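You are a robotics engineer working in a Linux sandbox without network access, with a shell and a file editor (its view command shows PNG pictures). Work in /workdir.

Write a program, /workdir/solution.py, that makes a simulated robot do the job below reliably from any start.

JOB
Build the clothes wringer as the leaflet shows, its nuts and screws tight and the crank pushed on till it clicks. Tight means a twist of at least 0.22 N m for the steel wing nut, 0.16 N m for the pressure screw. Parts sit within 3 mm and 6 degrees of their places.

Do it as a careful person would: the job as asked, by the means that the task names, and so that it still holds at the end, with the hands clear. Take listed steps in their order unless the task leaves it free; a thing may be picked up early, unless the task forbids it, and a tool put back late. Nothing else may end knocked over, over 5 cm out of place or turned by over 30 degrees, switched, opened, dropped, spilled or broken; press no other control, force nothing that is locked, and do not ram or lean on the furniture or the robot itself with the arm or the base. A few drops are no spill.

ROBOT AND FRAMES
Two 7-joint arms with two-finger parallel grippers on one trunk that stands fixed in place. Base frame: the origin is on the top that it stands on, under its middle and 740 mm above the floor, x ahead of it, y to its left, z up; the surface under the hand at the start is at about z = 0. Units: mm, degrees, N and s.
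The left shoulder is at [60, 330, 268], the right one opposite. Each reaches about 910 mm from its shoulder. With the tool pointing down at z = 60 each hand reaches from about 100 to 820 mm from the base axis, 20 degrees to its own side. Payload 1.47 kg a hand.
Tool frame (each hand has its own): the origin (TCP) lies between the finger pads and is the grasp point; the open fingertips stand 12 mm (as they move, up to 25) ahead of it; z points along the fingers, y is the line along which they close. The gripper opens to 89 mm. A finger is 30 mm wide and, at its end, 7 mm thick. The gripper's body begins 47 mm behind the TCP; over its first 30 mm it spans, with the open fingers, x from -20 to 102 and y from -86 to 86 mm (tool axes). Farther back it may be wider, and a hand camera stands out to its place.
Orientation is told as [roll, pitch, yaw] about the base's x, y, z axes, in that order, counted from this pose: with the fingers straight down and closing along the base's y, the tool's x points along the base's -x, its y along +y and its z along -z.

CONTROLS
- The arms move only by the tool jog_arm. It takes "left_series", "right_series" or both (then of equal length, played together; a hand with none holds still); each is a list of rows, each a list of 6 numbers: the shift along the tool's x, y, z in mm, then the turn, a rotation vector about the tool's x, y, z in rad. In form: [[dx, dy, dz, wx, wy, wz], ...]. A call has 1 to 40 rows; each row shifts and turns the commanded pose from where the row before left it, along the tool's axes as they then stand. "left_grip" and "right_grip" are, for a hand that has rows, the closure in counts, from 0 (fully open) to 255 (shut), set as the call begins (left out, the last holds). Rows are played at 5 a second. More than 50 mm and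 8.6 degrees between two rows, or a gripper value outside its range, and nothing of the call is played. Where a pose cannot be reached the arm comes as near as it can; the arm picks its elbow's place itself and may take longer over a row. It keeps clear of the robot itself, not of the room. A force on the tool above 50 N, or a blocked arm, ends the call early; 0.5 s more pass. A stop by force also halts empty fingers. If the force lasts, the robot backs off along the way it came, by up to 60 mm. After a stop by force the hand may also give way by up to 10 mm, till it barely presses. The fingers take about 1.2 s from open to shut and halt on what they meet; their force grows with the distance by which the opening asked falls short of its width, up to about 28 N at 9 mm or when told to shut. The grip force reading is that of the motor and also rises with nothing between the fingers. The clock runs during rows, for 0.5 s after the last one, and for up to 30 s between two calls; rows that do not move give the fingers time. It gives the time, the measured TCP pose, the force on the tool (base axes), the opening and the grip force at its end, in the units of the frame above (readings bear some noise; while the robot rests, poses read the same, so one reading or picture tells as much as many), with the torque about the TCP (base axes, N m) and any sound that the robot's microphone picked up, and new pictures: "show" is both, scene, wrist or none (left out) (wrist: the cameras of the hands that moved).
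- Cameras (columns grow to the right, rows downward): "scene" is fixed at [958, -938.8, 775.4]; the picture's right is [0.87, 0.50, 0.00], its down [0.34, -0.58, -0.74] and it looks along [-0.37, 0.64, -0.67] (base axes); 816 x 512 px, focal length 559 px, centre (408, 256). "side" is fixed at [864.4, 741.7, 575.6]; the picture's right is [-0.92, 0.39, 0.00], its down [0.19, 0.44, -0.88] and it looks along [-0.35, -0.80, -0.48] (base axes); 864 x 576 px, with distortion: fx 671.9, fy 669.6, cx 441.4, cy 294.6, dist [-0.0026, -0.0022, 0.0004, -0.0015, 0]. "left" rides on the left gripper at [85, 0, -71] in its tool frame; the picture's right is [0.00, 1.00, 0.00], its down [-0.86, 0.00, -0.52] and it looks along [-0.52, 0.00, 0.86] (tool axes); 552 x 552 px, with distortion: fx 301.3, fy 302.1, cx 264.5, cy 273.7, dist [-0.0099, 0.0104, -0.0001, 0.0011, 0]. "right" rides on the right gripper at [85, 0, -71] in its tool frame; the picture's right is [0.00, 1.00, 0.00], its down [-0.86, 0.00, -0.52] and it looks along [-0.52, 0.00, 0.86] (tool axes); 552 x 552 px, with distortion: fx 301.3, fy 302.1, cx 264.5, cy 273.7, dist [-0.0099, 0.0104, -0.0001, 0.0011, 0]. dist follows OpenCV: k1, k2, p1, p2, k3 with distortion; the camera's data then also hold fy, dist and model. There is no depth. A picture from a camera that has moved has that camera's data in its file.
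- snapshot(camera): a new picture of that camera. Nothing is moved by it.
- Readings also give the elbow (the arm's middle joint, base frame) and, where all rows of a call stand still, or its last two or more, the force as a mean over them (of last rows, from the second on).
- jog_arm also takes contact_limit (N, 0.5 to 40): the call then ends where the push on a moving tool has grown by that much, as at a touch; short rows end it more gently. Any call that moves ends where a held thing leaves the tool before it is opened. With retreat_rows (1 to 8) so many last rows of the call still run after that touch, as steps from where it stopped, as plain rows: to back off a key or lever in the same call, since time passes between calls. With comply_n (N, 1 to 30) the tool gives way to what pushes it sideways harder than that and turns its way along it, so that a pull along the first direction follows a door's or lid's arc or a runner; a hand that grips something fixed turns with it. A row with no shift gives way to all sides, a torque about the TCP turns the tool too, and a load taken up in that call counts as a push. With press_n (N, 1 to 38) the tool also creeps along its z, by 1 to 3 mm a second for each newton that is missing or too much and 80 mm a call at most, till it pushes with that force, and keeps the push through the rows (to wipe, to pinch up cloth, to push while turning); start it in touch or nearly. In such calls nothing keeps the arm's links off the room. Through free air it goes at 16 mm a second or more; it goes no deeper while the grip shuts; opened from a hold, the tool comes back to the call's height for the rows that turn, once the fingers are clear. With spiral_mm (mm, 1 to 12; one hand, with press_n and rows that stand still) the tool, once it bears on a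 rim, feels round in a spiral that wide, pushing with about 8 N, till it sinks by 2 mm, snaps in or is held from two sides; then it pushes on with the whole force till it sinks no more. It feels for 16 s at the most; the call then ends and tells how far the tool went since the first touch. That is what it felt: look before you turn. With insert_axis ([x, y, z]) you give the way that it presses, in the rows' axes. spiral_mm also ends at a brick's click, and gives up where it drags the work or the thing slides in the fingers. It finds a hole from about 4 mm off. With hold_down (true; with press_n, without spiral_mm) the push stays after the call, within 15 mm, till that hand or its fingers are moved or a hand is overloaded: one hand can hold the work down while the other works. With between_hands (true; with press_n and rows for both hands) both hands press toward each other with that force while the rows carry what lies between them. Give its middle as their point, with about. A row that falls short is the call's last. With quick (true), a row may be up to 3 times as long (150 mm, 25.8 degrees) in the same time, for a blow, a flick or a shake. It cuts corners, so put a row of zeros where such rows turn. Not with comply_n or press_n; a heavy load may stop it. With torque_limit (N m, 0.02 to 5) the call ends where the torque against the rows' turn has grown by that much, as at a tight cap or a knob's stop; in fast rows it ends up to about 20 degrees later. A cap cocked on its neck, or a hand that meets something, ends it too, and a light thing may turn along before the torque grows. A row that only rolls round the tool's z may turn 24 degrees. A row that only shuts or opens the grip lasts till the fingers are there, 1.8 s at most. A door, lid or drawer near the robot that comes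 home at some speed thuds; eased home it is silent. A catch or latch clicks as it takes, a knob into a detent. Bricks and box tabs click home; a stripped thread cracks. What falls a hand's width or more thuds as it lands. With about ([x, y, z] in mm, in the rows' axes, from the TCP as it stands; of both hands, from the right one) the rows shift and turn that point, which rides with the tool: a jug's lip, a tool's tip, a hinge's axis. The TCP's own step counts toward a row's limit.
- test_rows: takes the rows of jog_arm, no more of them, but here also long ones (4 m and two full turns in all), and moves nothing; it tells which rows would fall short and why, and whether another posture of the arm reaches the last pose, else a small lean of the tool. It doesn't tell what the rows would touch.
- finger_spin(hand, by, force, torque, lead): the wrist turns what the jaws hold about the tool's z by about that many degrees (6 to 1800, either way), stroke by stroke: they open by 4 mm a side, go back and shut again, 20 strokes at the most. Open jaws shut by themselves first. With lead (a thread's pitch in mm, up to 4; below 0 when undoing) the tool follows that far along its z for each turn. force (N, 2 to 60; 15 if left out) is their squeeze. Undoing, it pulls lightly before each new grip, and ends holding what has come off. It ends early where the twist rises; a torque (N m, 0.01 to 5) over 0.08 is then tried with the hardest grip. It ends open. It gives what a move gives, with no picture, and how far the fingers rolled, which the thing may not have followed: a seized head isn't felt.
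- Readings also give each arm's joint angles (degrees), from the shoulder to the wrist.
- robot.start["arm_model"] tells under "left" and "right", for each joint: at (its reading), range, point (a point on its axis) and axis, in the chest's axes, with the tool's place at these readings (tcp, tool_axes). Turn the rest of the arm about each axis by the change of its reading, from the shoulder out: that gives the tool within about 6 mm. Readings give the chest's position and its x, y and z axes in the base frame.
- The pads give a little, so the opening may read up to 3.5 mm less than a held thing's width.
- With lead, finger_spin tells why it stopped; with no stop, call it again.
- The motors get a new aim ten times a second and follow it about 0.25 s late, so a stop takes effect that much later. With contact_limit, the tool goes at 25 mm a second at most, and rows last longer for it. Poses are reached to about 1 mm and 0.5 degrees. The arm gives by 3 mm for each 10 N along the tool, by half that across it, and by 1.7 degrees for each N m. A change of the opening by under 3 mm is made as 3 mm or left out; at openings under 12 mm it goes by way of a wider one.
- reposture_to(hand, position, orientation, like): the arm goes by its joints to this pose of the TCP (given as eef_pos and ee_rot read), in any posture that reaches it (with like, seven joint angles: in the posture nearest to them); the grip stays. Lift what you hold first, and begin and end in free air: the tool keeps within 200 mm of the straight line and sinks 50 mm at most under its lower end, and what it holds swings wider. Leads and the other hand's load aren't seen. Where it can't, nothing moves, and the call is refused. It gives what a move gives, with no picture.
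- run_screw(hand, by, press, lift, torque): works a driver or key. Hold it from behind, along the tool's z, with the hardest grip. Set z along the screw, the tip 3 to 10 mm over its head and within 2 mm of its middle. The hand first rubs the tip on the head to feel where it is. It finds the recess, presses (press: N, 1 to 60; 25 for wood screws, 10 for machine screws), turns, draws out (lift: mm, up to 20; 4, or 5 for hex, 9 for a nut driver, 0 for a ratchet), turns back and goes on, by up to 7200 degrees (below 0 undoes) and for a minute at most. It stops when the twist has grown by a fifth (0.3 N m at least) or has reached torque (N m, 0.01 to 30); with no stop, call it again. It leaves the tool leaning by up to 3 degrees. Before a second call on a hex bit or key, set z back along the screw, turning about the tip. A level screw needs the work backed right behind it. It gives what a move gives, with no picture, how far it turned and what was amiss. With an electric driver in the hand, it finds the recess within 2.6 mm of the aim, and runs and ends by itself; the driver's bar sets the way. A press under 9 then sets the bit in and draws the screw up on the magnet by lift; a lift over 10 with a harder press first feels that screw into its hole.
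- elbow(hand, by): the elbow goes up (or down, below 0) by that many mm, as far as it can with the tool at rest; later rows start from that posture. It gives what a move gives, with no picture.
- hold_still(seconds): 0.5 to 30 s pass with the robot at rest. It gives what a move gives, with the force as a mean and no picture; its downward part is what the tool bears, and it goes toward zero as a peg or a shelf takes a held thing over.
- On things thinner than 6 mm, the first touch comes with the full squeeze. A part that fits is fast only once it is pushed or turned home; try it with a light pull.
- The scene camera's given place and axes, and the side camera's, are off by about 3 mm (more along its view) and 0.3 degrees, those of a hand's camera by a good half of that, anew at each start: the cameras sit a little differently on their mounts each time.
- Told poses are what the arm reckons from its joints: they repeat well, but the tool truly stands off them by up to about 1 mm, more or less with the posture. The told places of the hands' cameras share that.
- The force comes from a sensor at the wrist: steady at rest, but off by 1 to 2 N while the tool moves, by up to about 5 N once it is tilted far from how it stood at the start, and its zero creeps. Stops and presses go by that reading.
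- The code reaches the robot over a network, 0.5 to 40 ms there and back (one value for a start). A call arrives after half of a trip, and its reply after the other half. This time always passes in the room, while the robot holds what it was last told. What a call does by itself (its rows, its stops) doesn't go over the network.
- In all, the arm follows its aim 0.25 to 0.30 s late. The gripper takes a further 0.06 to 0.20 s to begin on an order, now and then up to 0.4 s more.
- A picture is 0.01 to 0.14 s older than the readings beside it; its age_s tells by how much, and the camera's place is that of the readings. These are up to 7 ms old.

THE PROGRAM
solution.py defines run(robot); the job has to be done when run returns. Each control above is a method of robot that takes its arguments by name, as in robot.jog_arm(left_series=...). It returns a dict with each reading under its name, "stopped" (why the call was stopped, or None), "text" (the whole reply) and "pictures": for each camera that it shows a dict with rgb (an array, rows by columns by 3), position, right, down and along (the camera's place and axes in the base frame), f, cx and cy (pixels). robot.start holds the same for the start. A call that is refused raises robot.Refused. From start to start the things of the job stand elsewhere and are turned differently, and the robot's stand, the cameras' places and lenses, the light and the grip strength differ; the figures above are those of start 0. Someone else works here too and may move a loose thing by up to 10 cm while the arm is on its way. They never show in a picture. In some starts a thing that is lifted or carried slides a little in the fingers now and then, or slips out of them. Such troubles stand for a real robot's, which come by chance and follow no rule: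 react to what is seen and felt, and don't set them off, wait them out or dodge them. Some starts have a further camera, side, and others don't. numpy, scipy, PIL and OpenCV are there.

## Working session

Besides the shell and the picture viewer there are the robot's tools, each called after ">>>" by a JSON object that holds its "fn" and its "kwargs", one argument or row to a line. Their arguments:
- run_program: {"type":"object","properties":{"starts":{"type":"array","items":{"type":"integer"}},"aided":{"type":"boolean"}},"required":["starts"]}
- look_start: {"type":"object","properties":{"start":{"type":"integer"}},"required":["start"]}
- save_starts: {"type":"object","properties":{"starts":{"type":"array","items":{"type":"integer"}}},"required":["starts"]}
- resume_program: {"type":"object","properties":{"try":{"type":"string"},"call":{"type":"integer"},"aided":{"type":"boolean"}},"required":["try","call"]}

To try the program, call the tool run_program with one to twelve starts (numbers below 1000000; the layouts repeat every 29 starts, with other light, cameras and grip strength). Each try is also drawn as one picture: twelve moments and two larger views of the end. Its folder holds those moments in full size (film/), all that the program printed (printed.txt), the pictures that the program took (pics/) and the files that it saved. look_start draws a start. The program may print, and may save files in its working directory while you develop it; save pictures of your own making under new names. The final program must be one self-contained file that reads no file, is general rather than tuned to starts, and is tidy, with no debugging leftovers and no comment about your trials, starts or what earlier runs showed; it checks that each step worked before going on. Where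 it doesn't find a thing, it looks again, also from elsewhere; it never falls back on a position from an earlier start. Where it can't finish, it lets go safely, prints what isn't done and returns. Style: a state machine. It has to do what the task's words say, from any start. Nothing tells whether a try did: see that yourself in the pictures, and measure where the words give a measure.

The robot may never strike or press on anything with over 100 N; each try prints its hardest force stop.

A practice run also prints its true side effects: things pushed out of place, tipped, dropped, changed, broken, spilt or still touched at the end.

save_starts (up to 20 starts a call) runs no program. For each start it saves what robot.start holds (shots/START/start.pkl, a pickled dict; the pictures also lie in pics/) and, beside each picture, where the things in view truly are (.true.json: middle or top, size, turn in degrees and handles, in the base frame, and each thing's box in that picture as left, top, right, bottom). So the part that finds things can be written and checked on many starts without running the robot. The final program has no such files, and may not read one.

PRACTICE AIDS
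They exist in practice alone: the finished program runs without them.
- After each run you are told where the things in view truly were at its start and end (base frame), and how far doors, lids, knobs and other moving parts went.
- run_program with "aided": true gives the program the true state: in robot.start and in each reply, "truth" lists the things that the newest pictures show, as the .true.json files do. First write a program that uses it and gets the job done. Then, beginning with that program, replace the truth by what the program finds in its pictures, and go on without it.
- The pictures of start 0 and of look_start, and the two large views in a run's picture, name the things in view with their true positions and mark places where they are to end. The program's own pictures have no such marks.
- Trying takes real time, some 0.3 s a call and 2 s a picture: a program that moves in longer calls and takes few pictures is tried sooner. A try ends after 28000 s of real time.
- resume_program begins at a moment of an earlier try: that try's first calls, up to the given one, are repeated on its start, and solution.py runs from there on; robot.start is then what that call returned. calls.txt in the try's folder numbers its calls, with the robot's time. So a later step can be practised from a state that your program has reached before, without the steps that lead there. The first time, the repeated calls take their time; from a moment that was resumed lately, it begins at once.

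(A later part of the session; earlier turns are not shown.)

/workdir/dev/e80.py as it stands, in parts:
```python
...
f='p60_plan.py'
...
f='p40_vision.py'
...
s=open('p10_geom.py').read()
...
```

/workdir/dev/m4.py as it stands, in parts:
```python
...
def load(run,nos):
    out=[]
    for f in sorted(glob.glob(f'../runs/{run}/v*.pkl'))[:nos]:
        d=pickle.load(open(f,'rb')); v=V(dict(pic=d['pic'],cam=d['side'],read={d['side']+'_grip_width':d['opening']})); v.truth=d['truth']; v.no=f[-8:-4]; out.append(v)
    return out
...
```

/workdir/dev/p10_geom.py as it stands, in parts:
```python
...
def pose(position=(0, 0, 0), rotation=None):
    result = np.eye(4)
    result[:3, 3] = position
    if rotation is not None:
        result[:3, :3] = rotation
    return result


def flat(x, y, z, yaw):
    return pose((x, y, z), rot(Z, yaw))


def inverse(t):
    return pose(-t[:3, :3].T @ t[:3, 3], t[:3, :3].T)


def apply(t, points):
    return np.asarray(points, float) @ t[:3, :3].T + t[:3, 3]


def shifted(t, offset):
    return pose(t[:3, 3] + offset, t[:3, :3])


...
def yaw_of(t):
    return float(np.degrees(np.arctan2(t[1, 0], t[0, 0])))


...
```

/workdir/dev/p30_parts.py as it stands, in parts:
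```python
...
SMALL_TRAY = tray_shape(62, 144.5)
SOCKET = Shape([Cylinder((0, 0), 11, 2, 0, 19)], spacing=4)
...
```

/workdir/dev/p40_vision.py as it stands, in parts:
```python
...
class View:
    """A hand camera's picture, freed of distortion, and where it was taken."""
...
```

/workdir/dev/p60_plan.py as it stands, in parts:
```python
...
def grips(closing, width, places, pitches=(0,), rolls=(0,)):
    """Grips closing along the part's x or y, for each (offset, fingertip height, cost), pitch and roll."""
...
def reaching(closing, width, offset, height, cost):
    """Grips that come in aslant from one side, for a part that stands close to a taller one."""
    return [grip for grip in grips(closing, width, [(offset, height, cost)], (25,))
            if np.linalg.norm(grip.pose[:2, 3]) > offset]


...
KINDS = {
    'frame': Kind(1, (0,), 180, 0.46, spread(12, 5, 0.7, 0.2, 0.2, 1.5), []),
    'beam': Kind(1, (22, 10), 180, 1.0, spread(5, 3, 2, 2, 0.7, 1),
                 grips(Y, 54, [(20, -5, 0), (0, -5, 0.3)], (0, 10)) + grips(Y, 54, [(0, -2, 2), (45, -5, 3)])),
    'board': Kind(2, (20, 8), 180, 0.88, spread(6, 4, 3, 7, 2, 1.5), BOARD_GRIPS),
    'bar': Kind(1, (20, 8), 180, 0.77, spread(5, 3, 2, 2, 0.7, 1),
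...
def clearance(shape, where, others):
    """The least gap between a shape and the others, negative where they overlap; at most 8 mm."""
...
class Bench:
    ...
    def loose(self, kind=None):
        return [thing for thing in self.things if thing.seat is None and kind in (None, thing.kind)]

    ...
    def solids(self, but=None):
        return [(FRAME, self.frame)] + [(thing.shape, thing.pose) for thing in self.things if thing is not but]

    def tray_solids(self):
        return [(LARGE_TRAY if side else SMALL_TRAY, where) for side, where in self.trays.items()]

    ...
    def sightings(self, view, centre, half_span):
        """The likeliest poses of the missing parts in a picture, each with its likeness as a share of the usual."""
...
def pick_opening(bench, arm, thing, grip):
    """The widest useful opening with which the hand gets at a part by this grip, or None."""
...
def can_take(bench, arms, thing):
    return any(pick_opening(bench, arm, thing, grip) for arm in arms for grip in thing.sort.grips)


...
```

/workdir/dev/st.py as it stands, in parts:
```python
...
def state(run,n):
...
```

View /workdir/pics/end_scene.png

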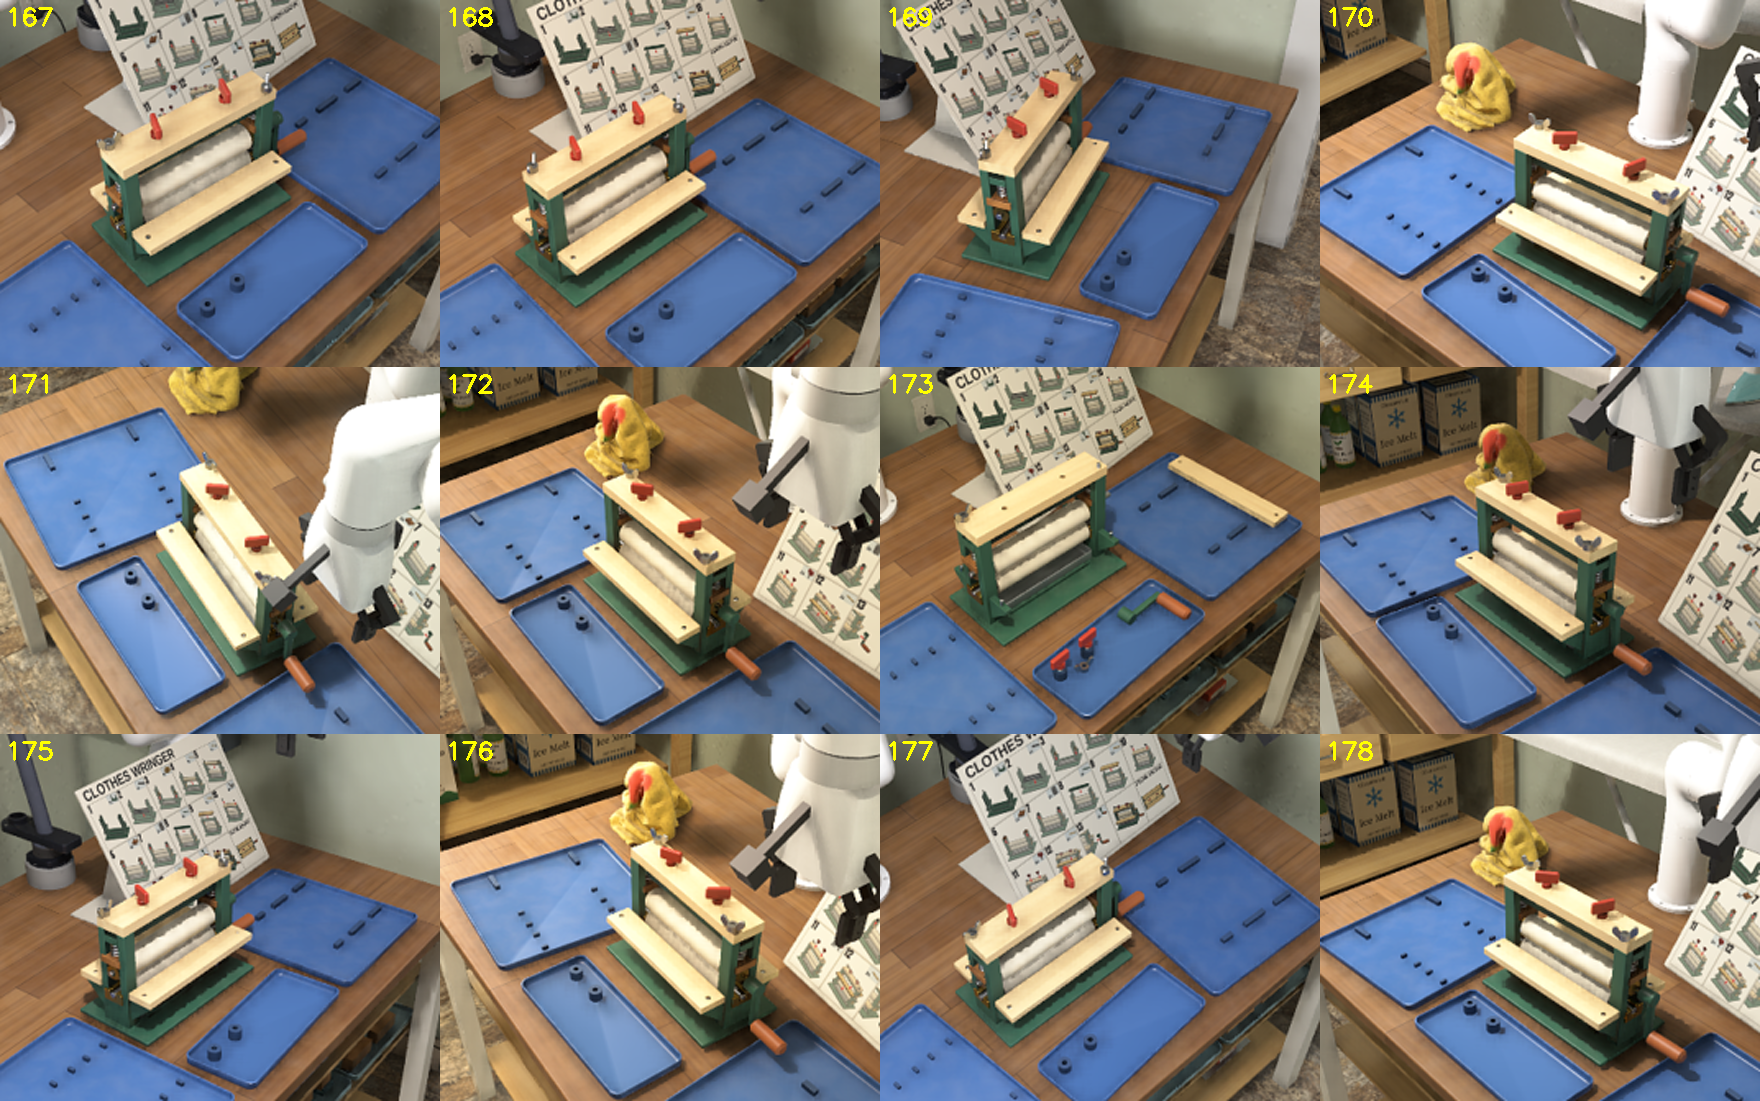

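View /workdir/pics/end_hand.png

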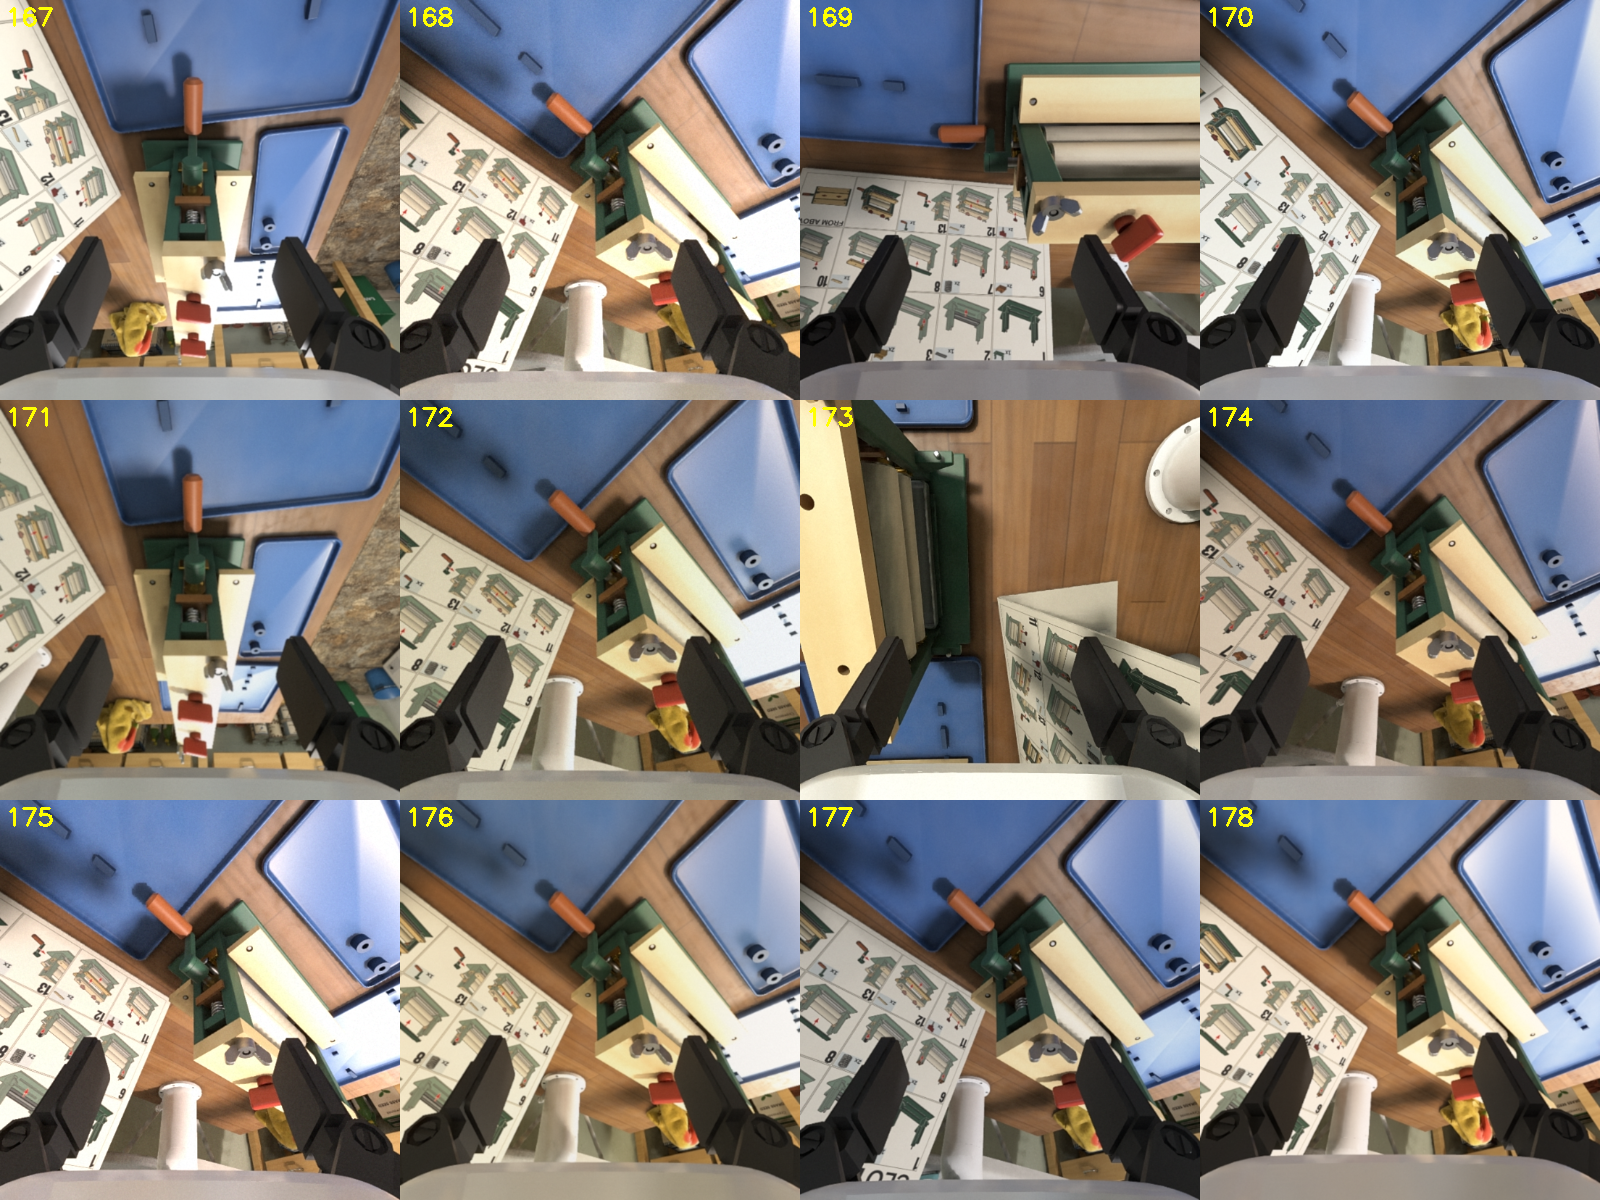

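View /workdir/pics/m.png

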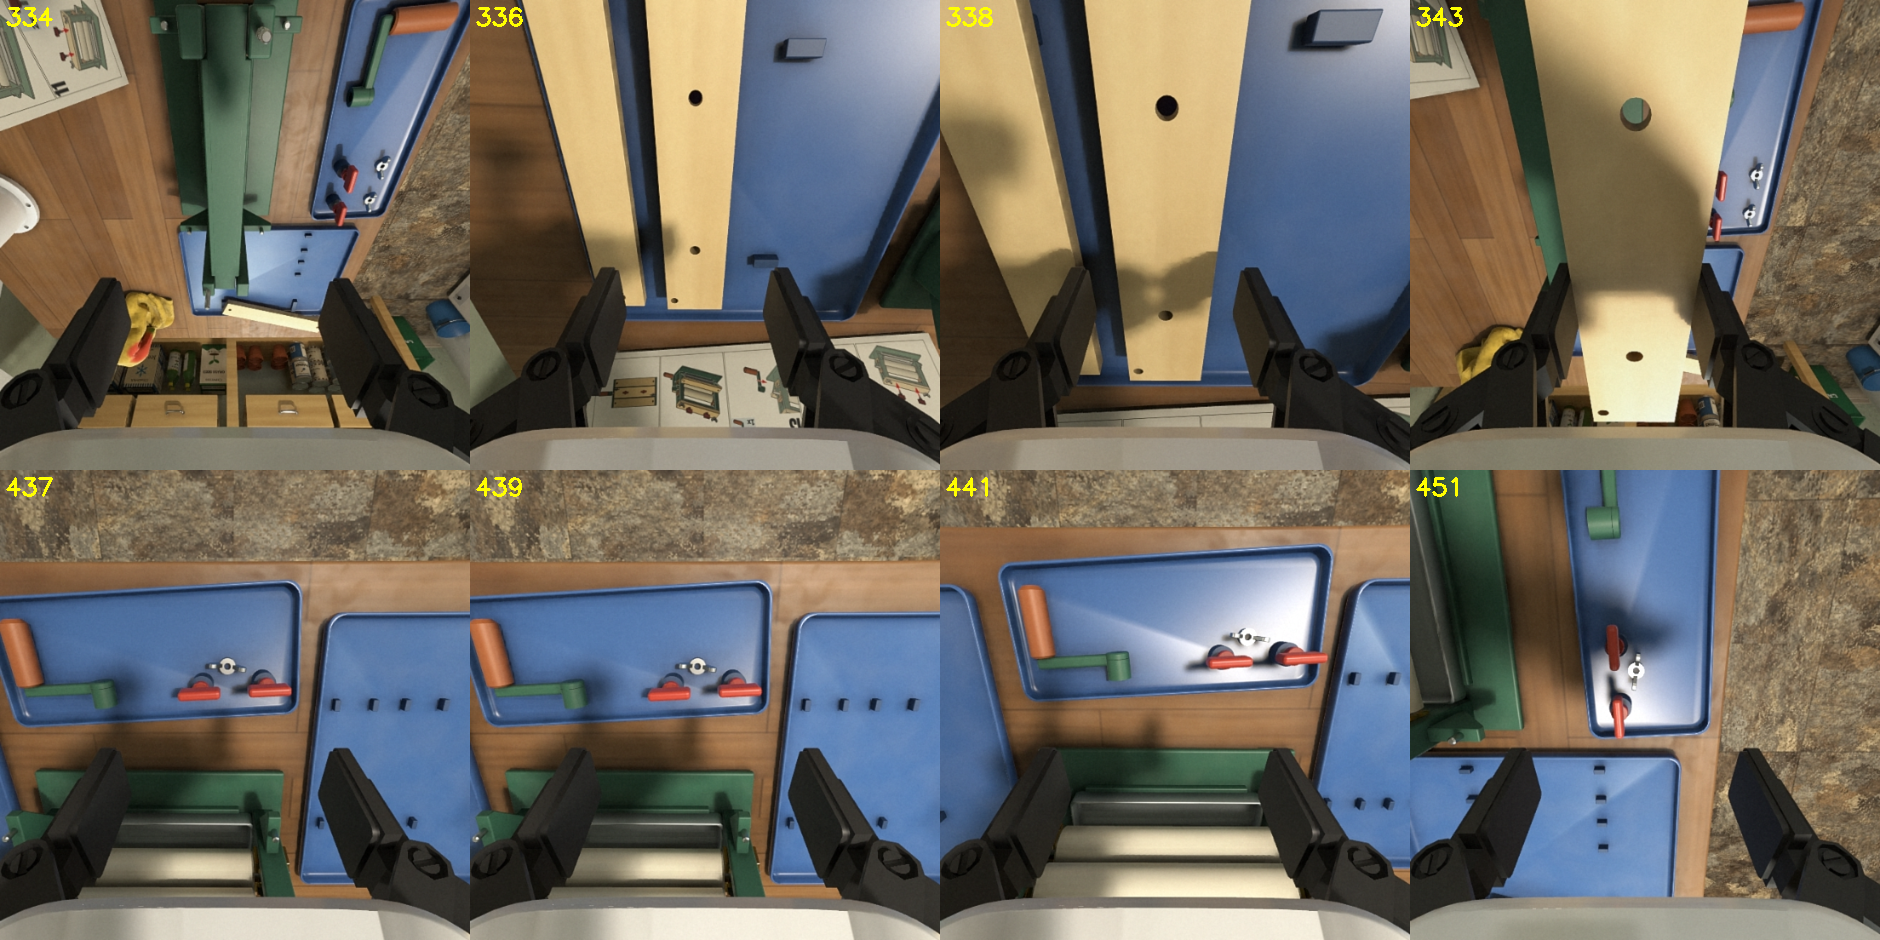

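```bash
cd /workdir/dev; grep -n -A5 "def nut_shape" p30_parts.py; sed -n '/the hand$/,$p' p30_parts.py; cat > t100.py <<'E'
from st import *
import st,re,json,sys
run='026_start144'
def at(run,name):
    for l in open(f'/workdir/runs/{run}/log.txt'):
        m=re.match(r'\[(\d+) t=\d+ r=\d+\] (\w+): (.*)',l)
        if m and m[2]=='choose' and name in m[3]: return int(m[1])
def case():
    j=state(run,at(run,'left wing nut')); b=j.bench
    for t,p in zip(sorted(b.loose('screw'),key=lambda t:t.pose[1,3]),((625,-328),(628,-268.3))): t.pose=flat(*p,4,93)
    b.sockets=[t.pose for t in b.loose('screw')]; th=b.loose('nut')[0]; th.pose=flat(641,-293,4,83)
    return j,b,th
if __name__=='__main__':
    j,b,th=case(); b.things.remove(th); b.doubted=[]
    for n in (437,441,451):
        d=json.load(open(f'/workdir/runs/030_start173/pics/{n}_right.json')); d={k:np.array(v) if isinstance(v,list) else v for k,v in d.items()}
        d['rgb']=cv2.imread(f'/workdir/runs/030_start173/pics/{n}_right.png')[...,::-1].copy()
        v=View(d,89,np.eye(4),np.eye(4))
        print(n,[(round(float(l),2),t.pose[:3,3].round().tolist(),round(yaw_of(t.pose))) for l,t in sorted(b.sightings(v,(640,-290),190),key=lambda s:-s[0])[:2]])
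    b.things.append(th); print('can take',can_take(b,j.arms,th))
E
python t100.py
```

```text
70:def nut_shape():
71-    wings = [Prism([(3, side * 8), (12, side * 18), (19, side * 18), (19, side * 13), (8, side * 5)], 1, -1.75, 1.75)
72-             for side in SIDES]
73-    spots = [('steel', (side * x, 0, x + 2)) for side in SIDES for x in (10, 12, 14, 16)]
74-    return Shape([Cylinder((0, 0), 8, 2, 0, 8)] + wings, [hole(0, 0, 8, 3)], 2, spots=spots + ring_of('steel', 5.5, 8))
75-
# ---------------------------------------------------------------- the hand

CAMERA = pose((85, 0, -71), np.array([[0, 1, 0], [-0.8557, 0, -0.5175], [-0.5175, 0, 0.8557]]).T)


def fingertip(opening):
    """How far the fingertips stand ahead of the tool's origin."""
    return float(np.sqrt(55 ** 2 - (opening / 2 - 9) ** 2) - 30.04)


def closure(opening):
    return int(round(np.interp(opening, (0, 3.2, 7.6, 16, 26, 36.8, 46.8, 58, 68, 78.8, 88.8),
                               (255, 245, 230, 210, 180, 150, 120, 90, 60, 30, 0))))


@functools.lru_cache(maxsize=None)
def hand_shape(opening, whole=True):
    """The gripper at an opening in whole mm; if not whole, only as much as its own camera sees."""
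    tip, pad = fingertip(opening), opening / 2
    knuckle = np.interp(opening, (0, 33, 44, 89), (53, 67, 70.5, 87))
    solids = [box((-28, 28), (-48, 48), (-85, -45)) if whole else box((-24, 24), (-90, 90), (-85, -49.5))]
    for side in SIDES:
        link = [(side * pad, tip - 40), (side * (pad + 22), tip - 40), (side * (pad + 30), tip - 55), (0, -50)]
        solids += [box((-15.5, 15.5), (side * pad, side * (pad + 7)), (tip - 11, tip)),
                   box((-15.5, 15.5), (side * pad, side * (pad + 14)), (tip - 40, tip - 11)),
                   Prism(link[:3] + [(side * min(pad + 4, 20), -47)], 0, -15, 15),
                   box((-8, 8), (side * 30, side * knuckle), (tip - 78, tip - 58))]
    if whole:
        solids += [box((-37, 37), (-48, 48), (-120, -85)), Cylinder((0, 0), 46, 2, -285, -120),
                   box((-57, -31), (-16, 16), (-118, -80)), box((75, 112), (-13, 13), (-96, -62)),
                   box((28, 75), (-13, 13), (-110, -80))]
    return Shape(solids)
437 [(1.14, [640.0, -293.0, 4.0], 83), (0.77, [640.0, -293.0, 4.0], 111)]
441 [(0.96, [640.0, -293.0, 4.0], 82), (0.93, [640.0, -293.0, 4.0], 83)]
451 [(1.2, [641.0, -295.0, 4.0], 83), (1.2, [641.0, -294.0, 4.0], 83)]
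can take False
```

```bash
cd /workdir/dev; cat > t101.py <<'E'
from t100 import *
import st
st.view=lambda *a:None
kind=sys.argv[1]; N=int(sys.argv[2])
j,b,th=case(); base=list(KINDS['nut'].grips)
C={'X13':grips(X,36,[(13,13.8,5)]),'X12':grips(X,36,[(12,13.8,5)]),'X14':grips(X,36,[(14,13.8,5)]),
   'Xr8':reaching(X,36,8,9,5),'Xr10':reaching(X,36,10,9,5),'Xr12':reaching(X,36,12,9,5),'Xr12h':reaching(X,36,12,7,5),'Xr14':reaching(X,36,14,7,5),
   'Y26':grips(Y,3.5,[(26,13.8,5)]),'Yr24':reaching(Y,3.5,24,8,5),
   'Yroll':grips(Y,3.5,[(0,13.8,5),(18,13.8,5)],rolls=(15,-15))}
def ok(gs): return any(pick_opening(b,j.right,th,g) for g in gs)
print('case 173',{k:ok(g) for k,g in C.items()})
rng=np.random.default_rng(int(sys.argv[3])); fails=0; res={k:0 for k in C}; none=0; homes=[(683,-325),(680,-265)]; t=time.time()
for i in range(N):
    h=homes[i%2]
    while True:
        a=rng.uniform(0,2*np.pi); th.pose=flat(*(h+rng.uniform(30,100)*np.array([np.cos(a),np.sin(a)])),4,rng.uniform(0,180) if i%4<2 else 93+rng.uniform(-30,30))
        q=apply(inverse(b.trays[0]),th.pose[:3,3])
        if np.all(np.abs(q[:2])<SMALL_TRAY.high[:2]) and clearance(th.shape,shifted(th.pose,Z*4),b.solids(th)+b.tray_solids()+[(SOCKET,s) for s in b.sockets])>3: break
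    if not ok(base):
        fails+=1; r=[k for k,g in C.items() if ok(g)]; none+=not r
        for k in r: res[k]+=1
        print(th.pose[:2,3].round(),round(yaw_of(th.pose)),r,flush=True)
print(N,'fails',fails,res,'none',none,round(time.time()-t))
E
timeout 280 python t101.py nut 150 0 > /tmp/a.out & timeout 280 python t101.py nut 150 1 > /tmp/b.out; wait; cat /tmp/a.out /tmp/b.out
```

```text
case 173 {'X13': True, 'X12': False, 'X14': True, 'Xr8': False, 'Xr10': False, 'Xr12': False, 'Xr12h': False, 'Xr14': False, 'Y26': False, 'Yr24': False, 'Yroll': False}
[ 638. -307.] 111 []
[ 642. -295.] 50 ['Yroll']
[ 647. -308.] 103 ['X13', 'X12', 'X14', 'Yroll']
[ 611. -288.] 112 []
[ 612. -304.] 63 []
[ 637. -309.] 123 []
[ 625. -306.] 41 []
150 fails 7 {'X13': 1, 'X12': 1, 'X14': 1, 'Xr8': 0, 'Xr10': 0, 'Xr12': 0, 'Xr12h': 0, 'Xr14': 0, 'Y26': 0, 'Yr24': 0, 'Yroll': 2} none 5 13
case 173 {'X13': True, 'X12': False, 'X14': True, 'Xr8': False, 'Xr10': False, 'Xr12': False, 'Xr12h': False, 'Xr14': False, 'Y26': False, 'Yr24': False, 'Yroll': False}
[ 645. -298.] 72 ['Yroll']
[ 644. -296.] 69 ['Yroll']
[ 611. -285.] 101 ['X14']
[ 638. -304.] 117 []
[ 614. -305.] 69 []
[ 643. -292.] 63 []
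[ 608. -287.] 123 []
[ 606. -290.] 73 ['X14']
150 fails 8 {'X13': 0, 'X12': 0, 'X14': 2, 'Xr8': 0, 'Xr10': 0, 'Xr12': 0, 'Xr12h': 0, 'Xr14': 0, 'Y26': 0, 'Yr24': 0, 'Yroll': 2} none 4 12
```

```bash
cd /workdir; python - <<'E'
import numpy as np
# frame; pan; plain; crank roller; bearing,bearing; saddle,saddle; spring,spring; board,board; bar; beam; nut; screw  (x,y,z,turn)
D={167:"454 -201 104 83;455 -201 22 -97;455 -202 70 173;455 -189 110 173;468 -85 66 83;441 -319 66 -97;440 -319 136 83;468 -85 136 83;441 -319 150 82;468 -85 150 82;506 -207 78 84;402 -196 78 83;453 -201 168 -97;455 -201 192 -97;488 -86 210 129;462 -143 201 153",
168:"442 -157 104 89;442 -157 22 -92;440 -158 70 179;442 -145 110 179;444 -39 66 89;438 -275 66 -91;439 -276 136 89;444 -39 136 89;437 -276 150 87;443 -39 150 89;494 -159 78 89;389 -157 78 89;441 -157 168 -91;441 -158 192 -92;419 -275 210 127;443 -100 201 155",
169:"442 -161 104 96;443 -162 22 -85;443 -161 70 -174;441 -149 110 -174;431 -44 66 96;454 -279 66 96;454 -279 136 96;430 -44 136 96;454 -278 150 93;431 -43 150 92;495 -156 78 95;390 -166 78 95;442 -161 168 96;443 -161 192 96;434 -280 210 107;437 -103 201 165",
170:"456 -201 104 93;456 -201 22 -87;455 -203 70 -177;456 -188 110 -177;449 -84 66 93;462 -319 66 93;463 -319 136 93;450 -84 136 93;462 -318 150 82;449 -83 150 83;509 -197 78 93;404 -203 78 93;457 -202 168 -87;456 -201 192 -87;443 -320 210 101;453 -143 201 162",
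171:"472 -199 104 88;473 -199 22 -92;471 -200 70 178;473 -187 110 178;476 -81 66 88;467 -318 66 88;476 -82 136 -92;468 -318 136 88;467 -318 150 85;475 -82 150 86;525 -201 78 88;420 -197 78 88;472 -199 168 -92;473 -199 192 -92;497 -82 210 128;475 -141 201 157",
172:"462 -220 104 90;462 -221 22 -90;463 -222 70 180;461 -208 110 180;463 -103 66 90;462 -339 66 90;463 -103 136 90;461 -339 136 90;462 -339 150 87;461 -103 150 83;515 -222 78 90;410 -221 78 90;462 -220 168 -90;462 -220 192 -90;483 -103 210 132;463 -162 201 158",
174:"462 -173 104 94;462 -173 22 -86;463 -174 70 -176;462 -161 110 -176;455 -56 66 94;470 -292 66 94;469 -292 136 -86;454 -56 136 -86;469 -291 150 59;453 -56 150 81;515 -170 78 94;410 -176 78 94;463 -173 168 -86;463 -173 192 94;450 -292 210 106;459 -115 201 162",
175:"446 -176 104 87;446 -176 22 -93;446 -176 70 177;447 -164 110 177;452 -58 66 87;440 -294 66 87;439 -294 136 -93;452 -58 136 87;439 -295 150 92;451 -59 150 94;498 -179 78 87;394 -173 78 -93;446 -176 168 -93;446 -176 192 87;420 -293 210 100;449 -118 201 158",
176:"447 -210 104 91;446 -210 22 -89;446 -210 70 -179;446 -198 110 -179;445 -92 66 91;448 -329 66 91;448 -329 136 91;445 -92 136 -89;448 -329 150 94;444 -93 150 96;500 -210 78 91;394 -211 78 91;447 -210 168 -89;446 -209 192 -89;465 -92 210 -63;445 -151 201 -35",
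177:"453 -207 104 89;454 -207 22 -91;454 -209 70 179;453 -195 110 179;455 -89 66 89;452 -325 66 89;451 -325 136 89;454 -89 136 89;452 -326 150 99;455 -90 150 97;506 -207 78 89;400 -207 78 89;453 -206 168 -91;454 -207 192 -91;431 -325 210 -84;455 -149 201 -22",
178:"466 -228 104 91;467 -229 22 -89;467 -230 70 -179;465 -215 110 -179;464 -110 66 -89;468 -346 66 91;468 -346 136 91;464 -110 136 91;468 -346 150 97;463 -110 150 90;518 -226 78 91;414 -228 78 91;466 -228 168 -89;467 -228 192 -89;484 -109 210 134;466 -170 201 161"}
N=[('pan',0,0,22),('plain',0,0,70),('crank roller',13,0,110),*[('bearing',118,0,66)]*2,*[('saddle',118,0,136)]*2,*[('spring',118,0,150)]*2,*[('board',0,53,78)]*2,('bar',0,0,168),('beam',0,0,192),('nut',118,20,210),('screw',58,0,201)]
worst={}
for s,l in D.items():
    f,*P=[np.array(p.split(),float) for p in l.split(';')]; a=np.radians(f[3]); R=np.array([[np.cos(a),np.sin(a)],[-np.sin(a),np.cos(a)]])
    for (n,*g),p in zip(N,P):
        d=np.linalg.norm(np.r_[np.abs(R@(p[:2]-f[:2])),p[2]]-g); t=0 if n in('spring','nut','screw') else abs((p[3]-f[3]+45)%90-45)
        w=worst.get(n,(0,0,0)); worst[n]=(max(w[0],round(d,1)),s if d>w[0] else w[1],max(w[2],t))
for k,v in worst.items(): print(k,*map(float,v))
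E
grep -h "tight" runs/030_start*/printed.txt | awk '{k=$3; v=$(NF-2); if(!(k in a)||v<a[k])a[k]=v; if(v>b[k])b[k]=v} END{for(k in a)print k,a[k],b[k]}'; cmp solution.py runs/030_start178/solution.py && echo "solution.py is the tested file"
```

```text
pan 1.4 178.0 1.0
plain 2.2 178.0 0.0
crank roller 1.4 172.0 0.0
bearing 1.9 168.0 0.0
saddle 1.8 174.0 0.0
spring 3.1 168.0 0.0
board 2.0 172.0 1.0
bar 1.4 170.0 0.0
beam 1.4 176.0 1.0
nut 1.4 172.0 0.0
screw 1.4 176.0 0.0
wing 0.33 0.45
pressure 0.24 0.29
solution.py is the tested file
```

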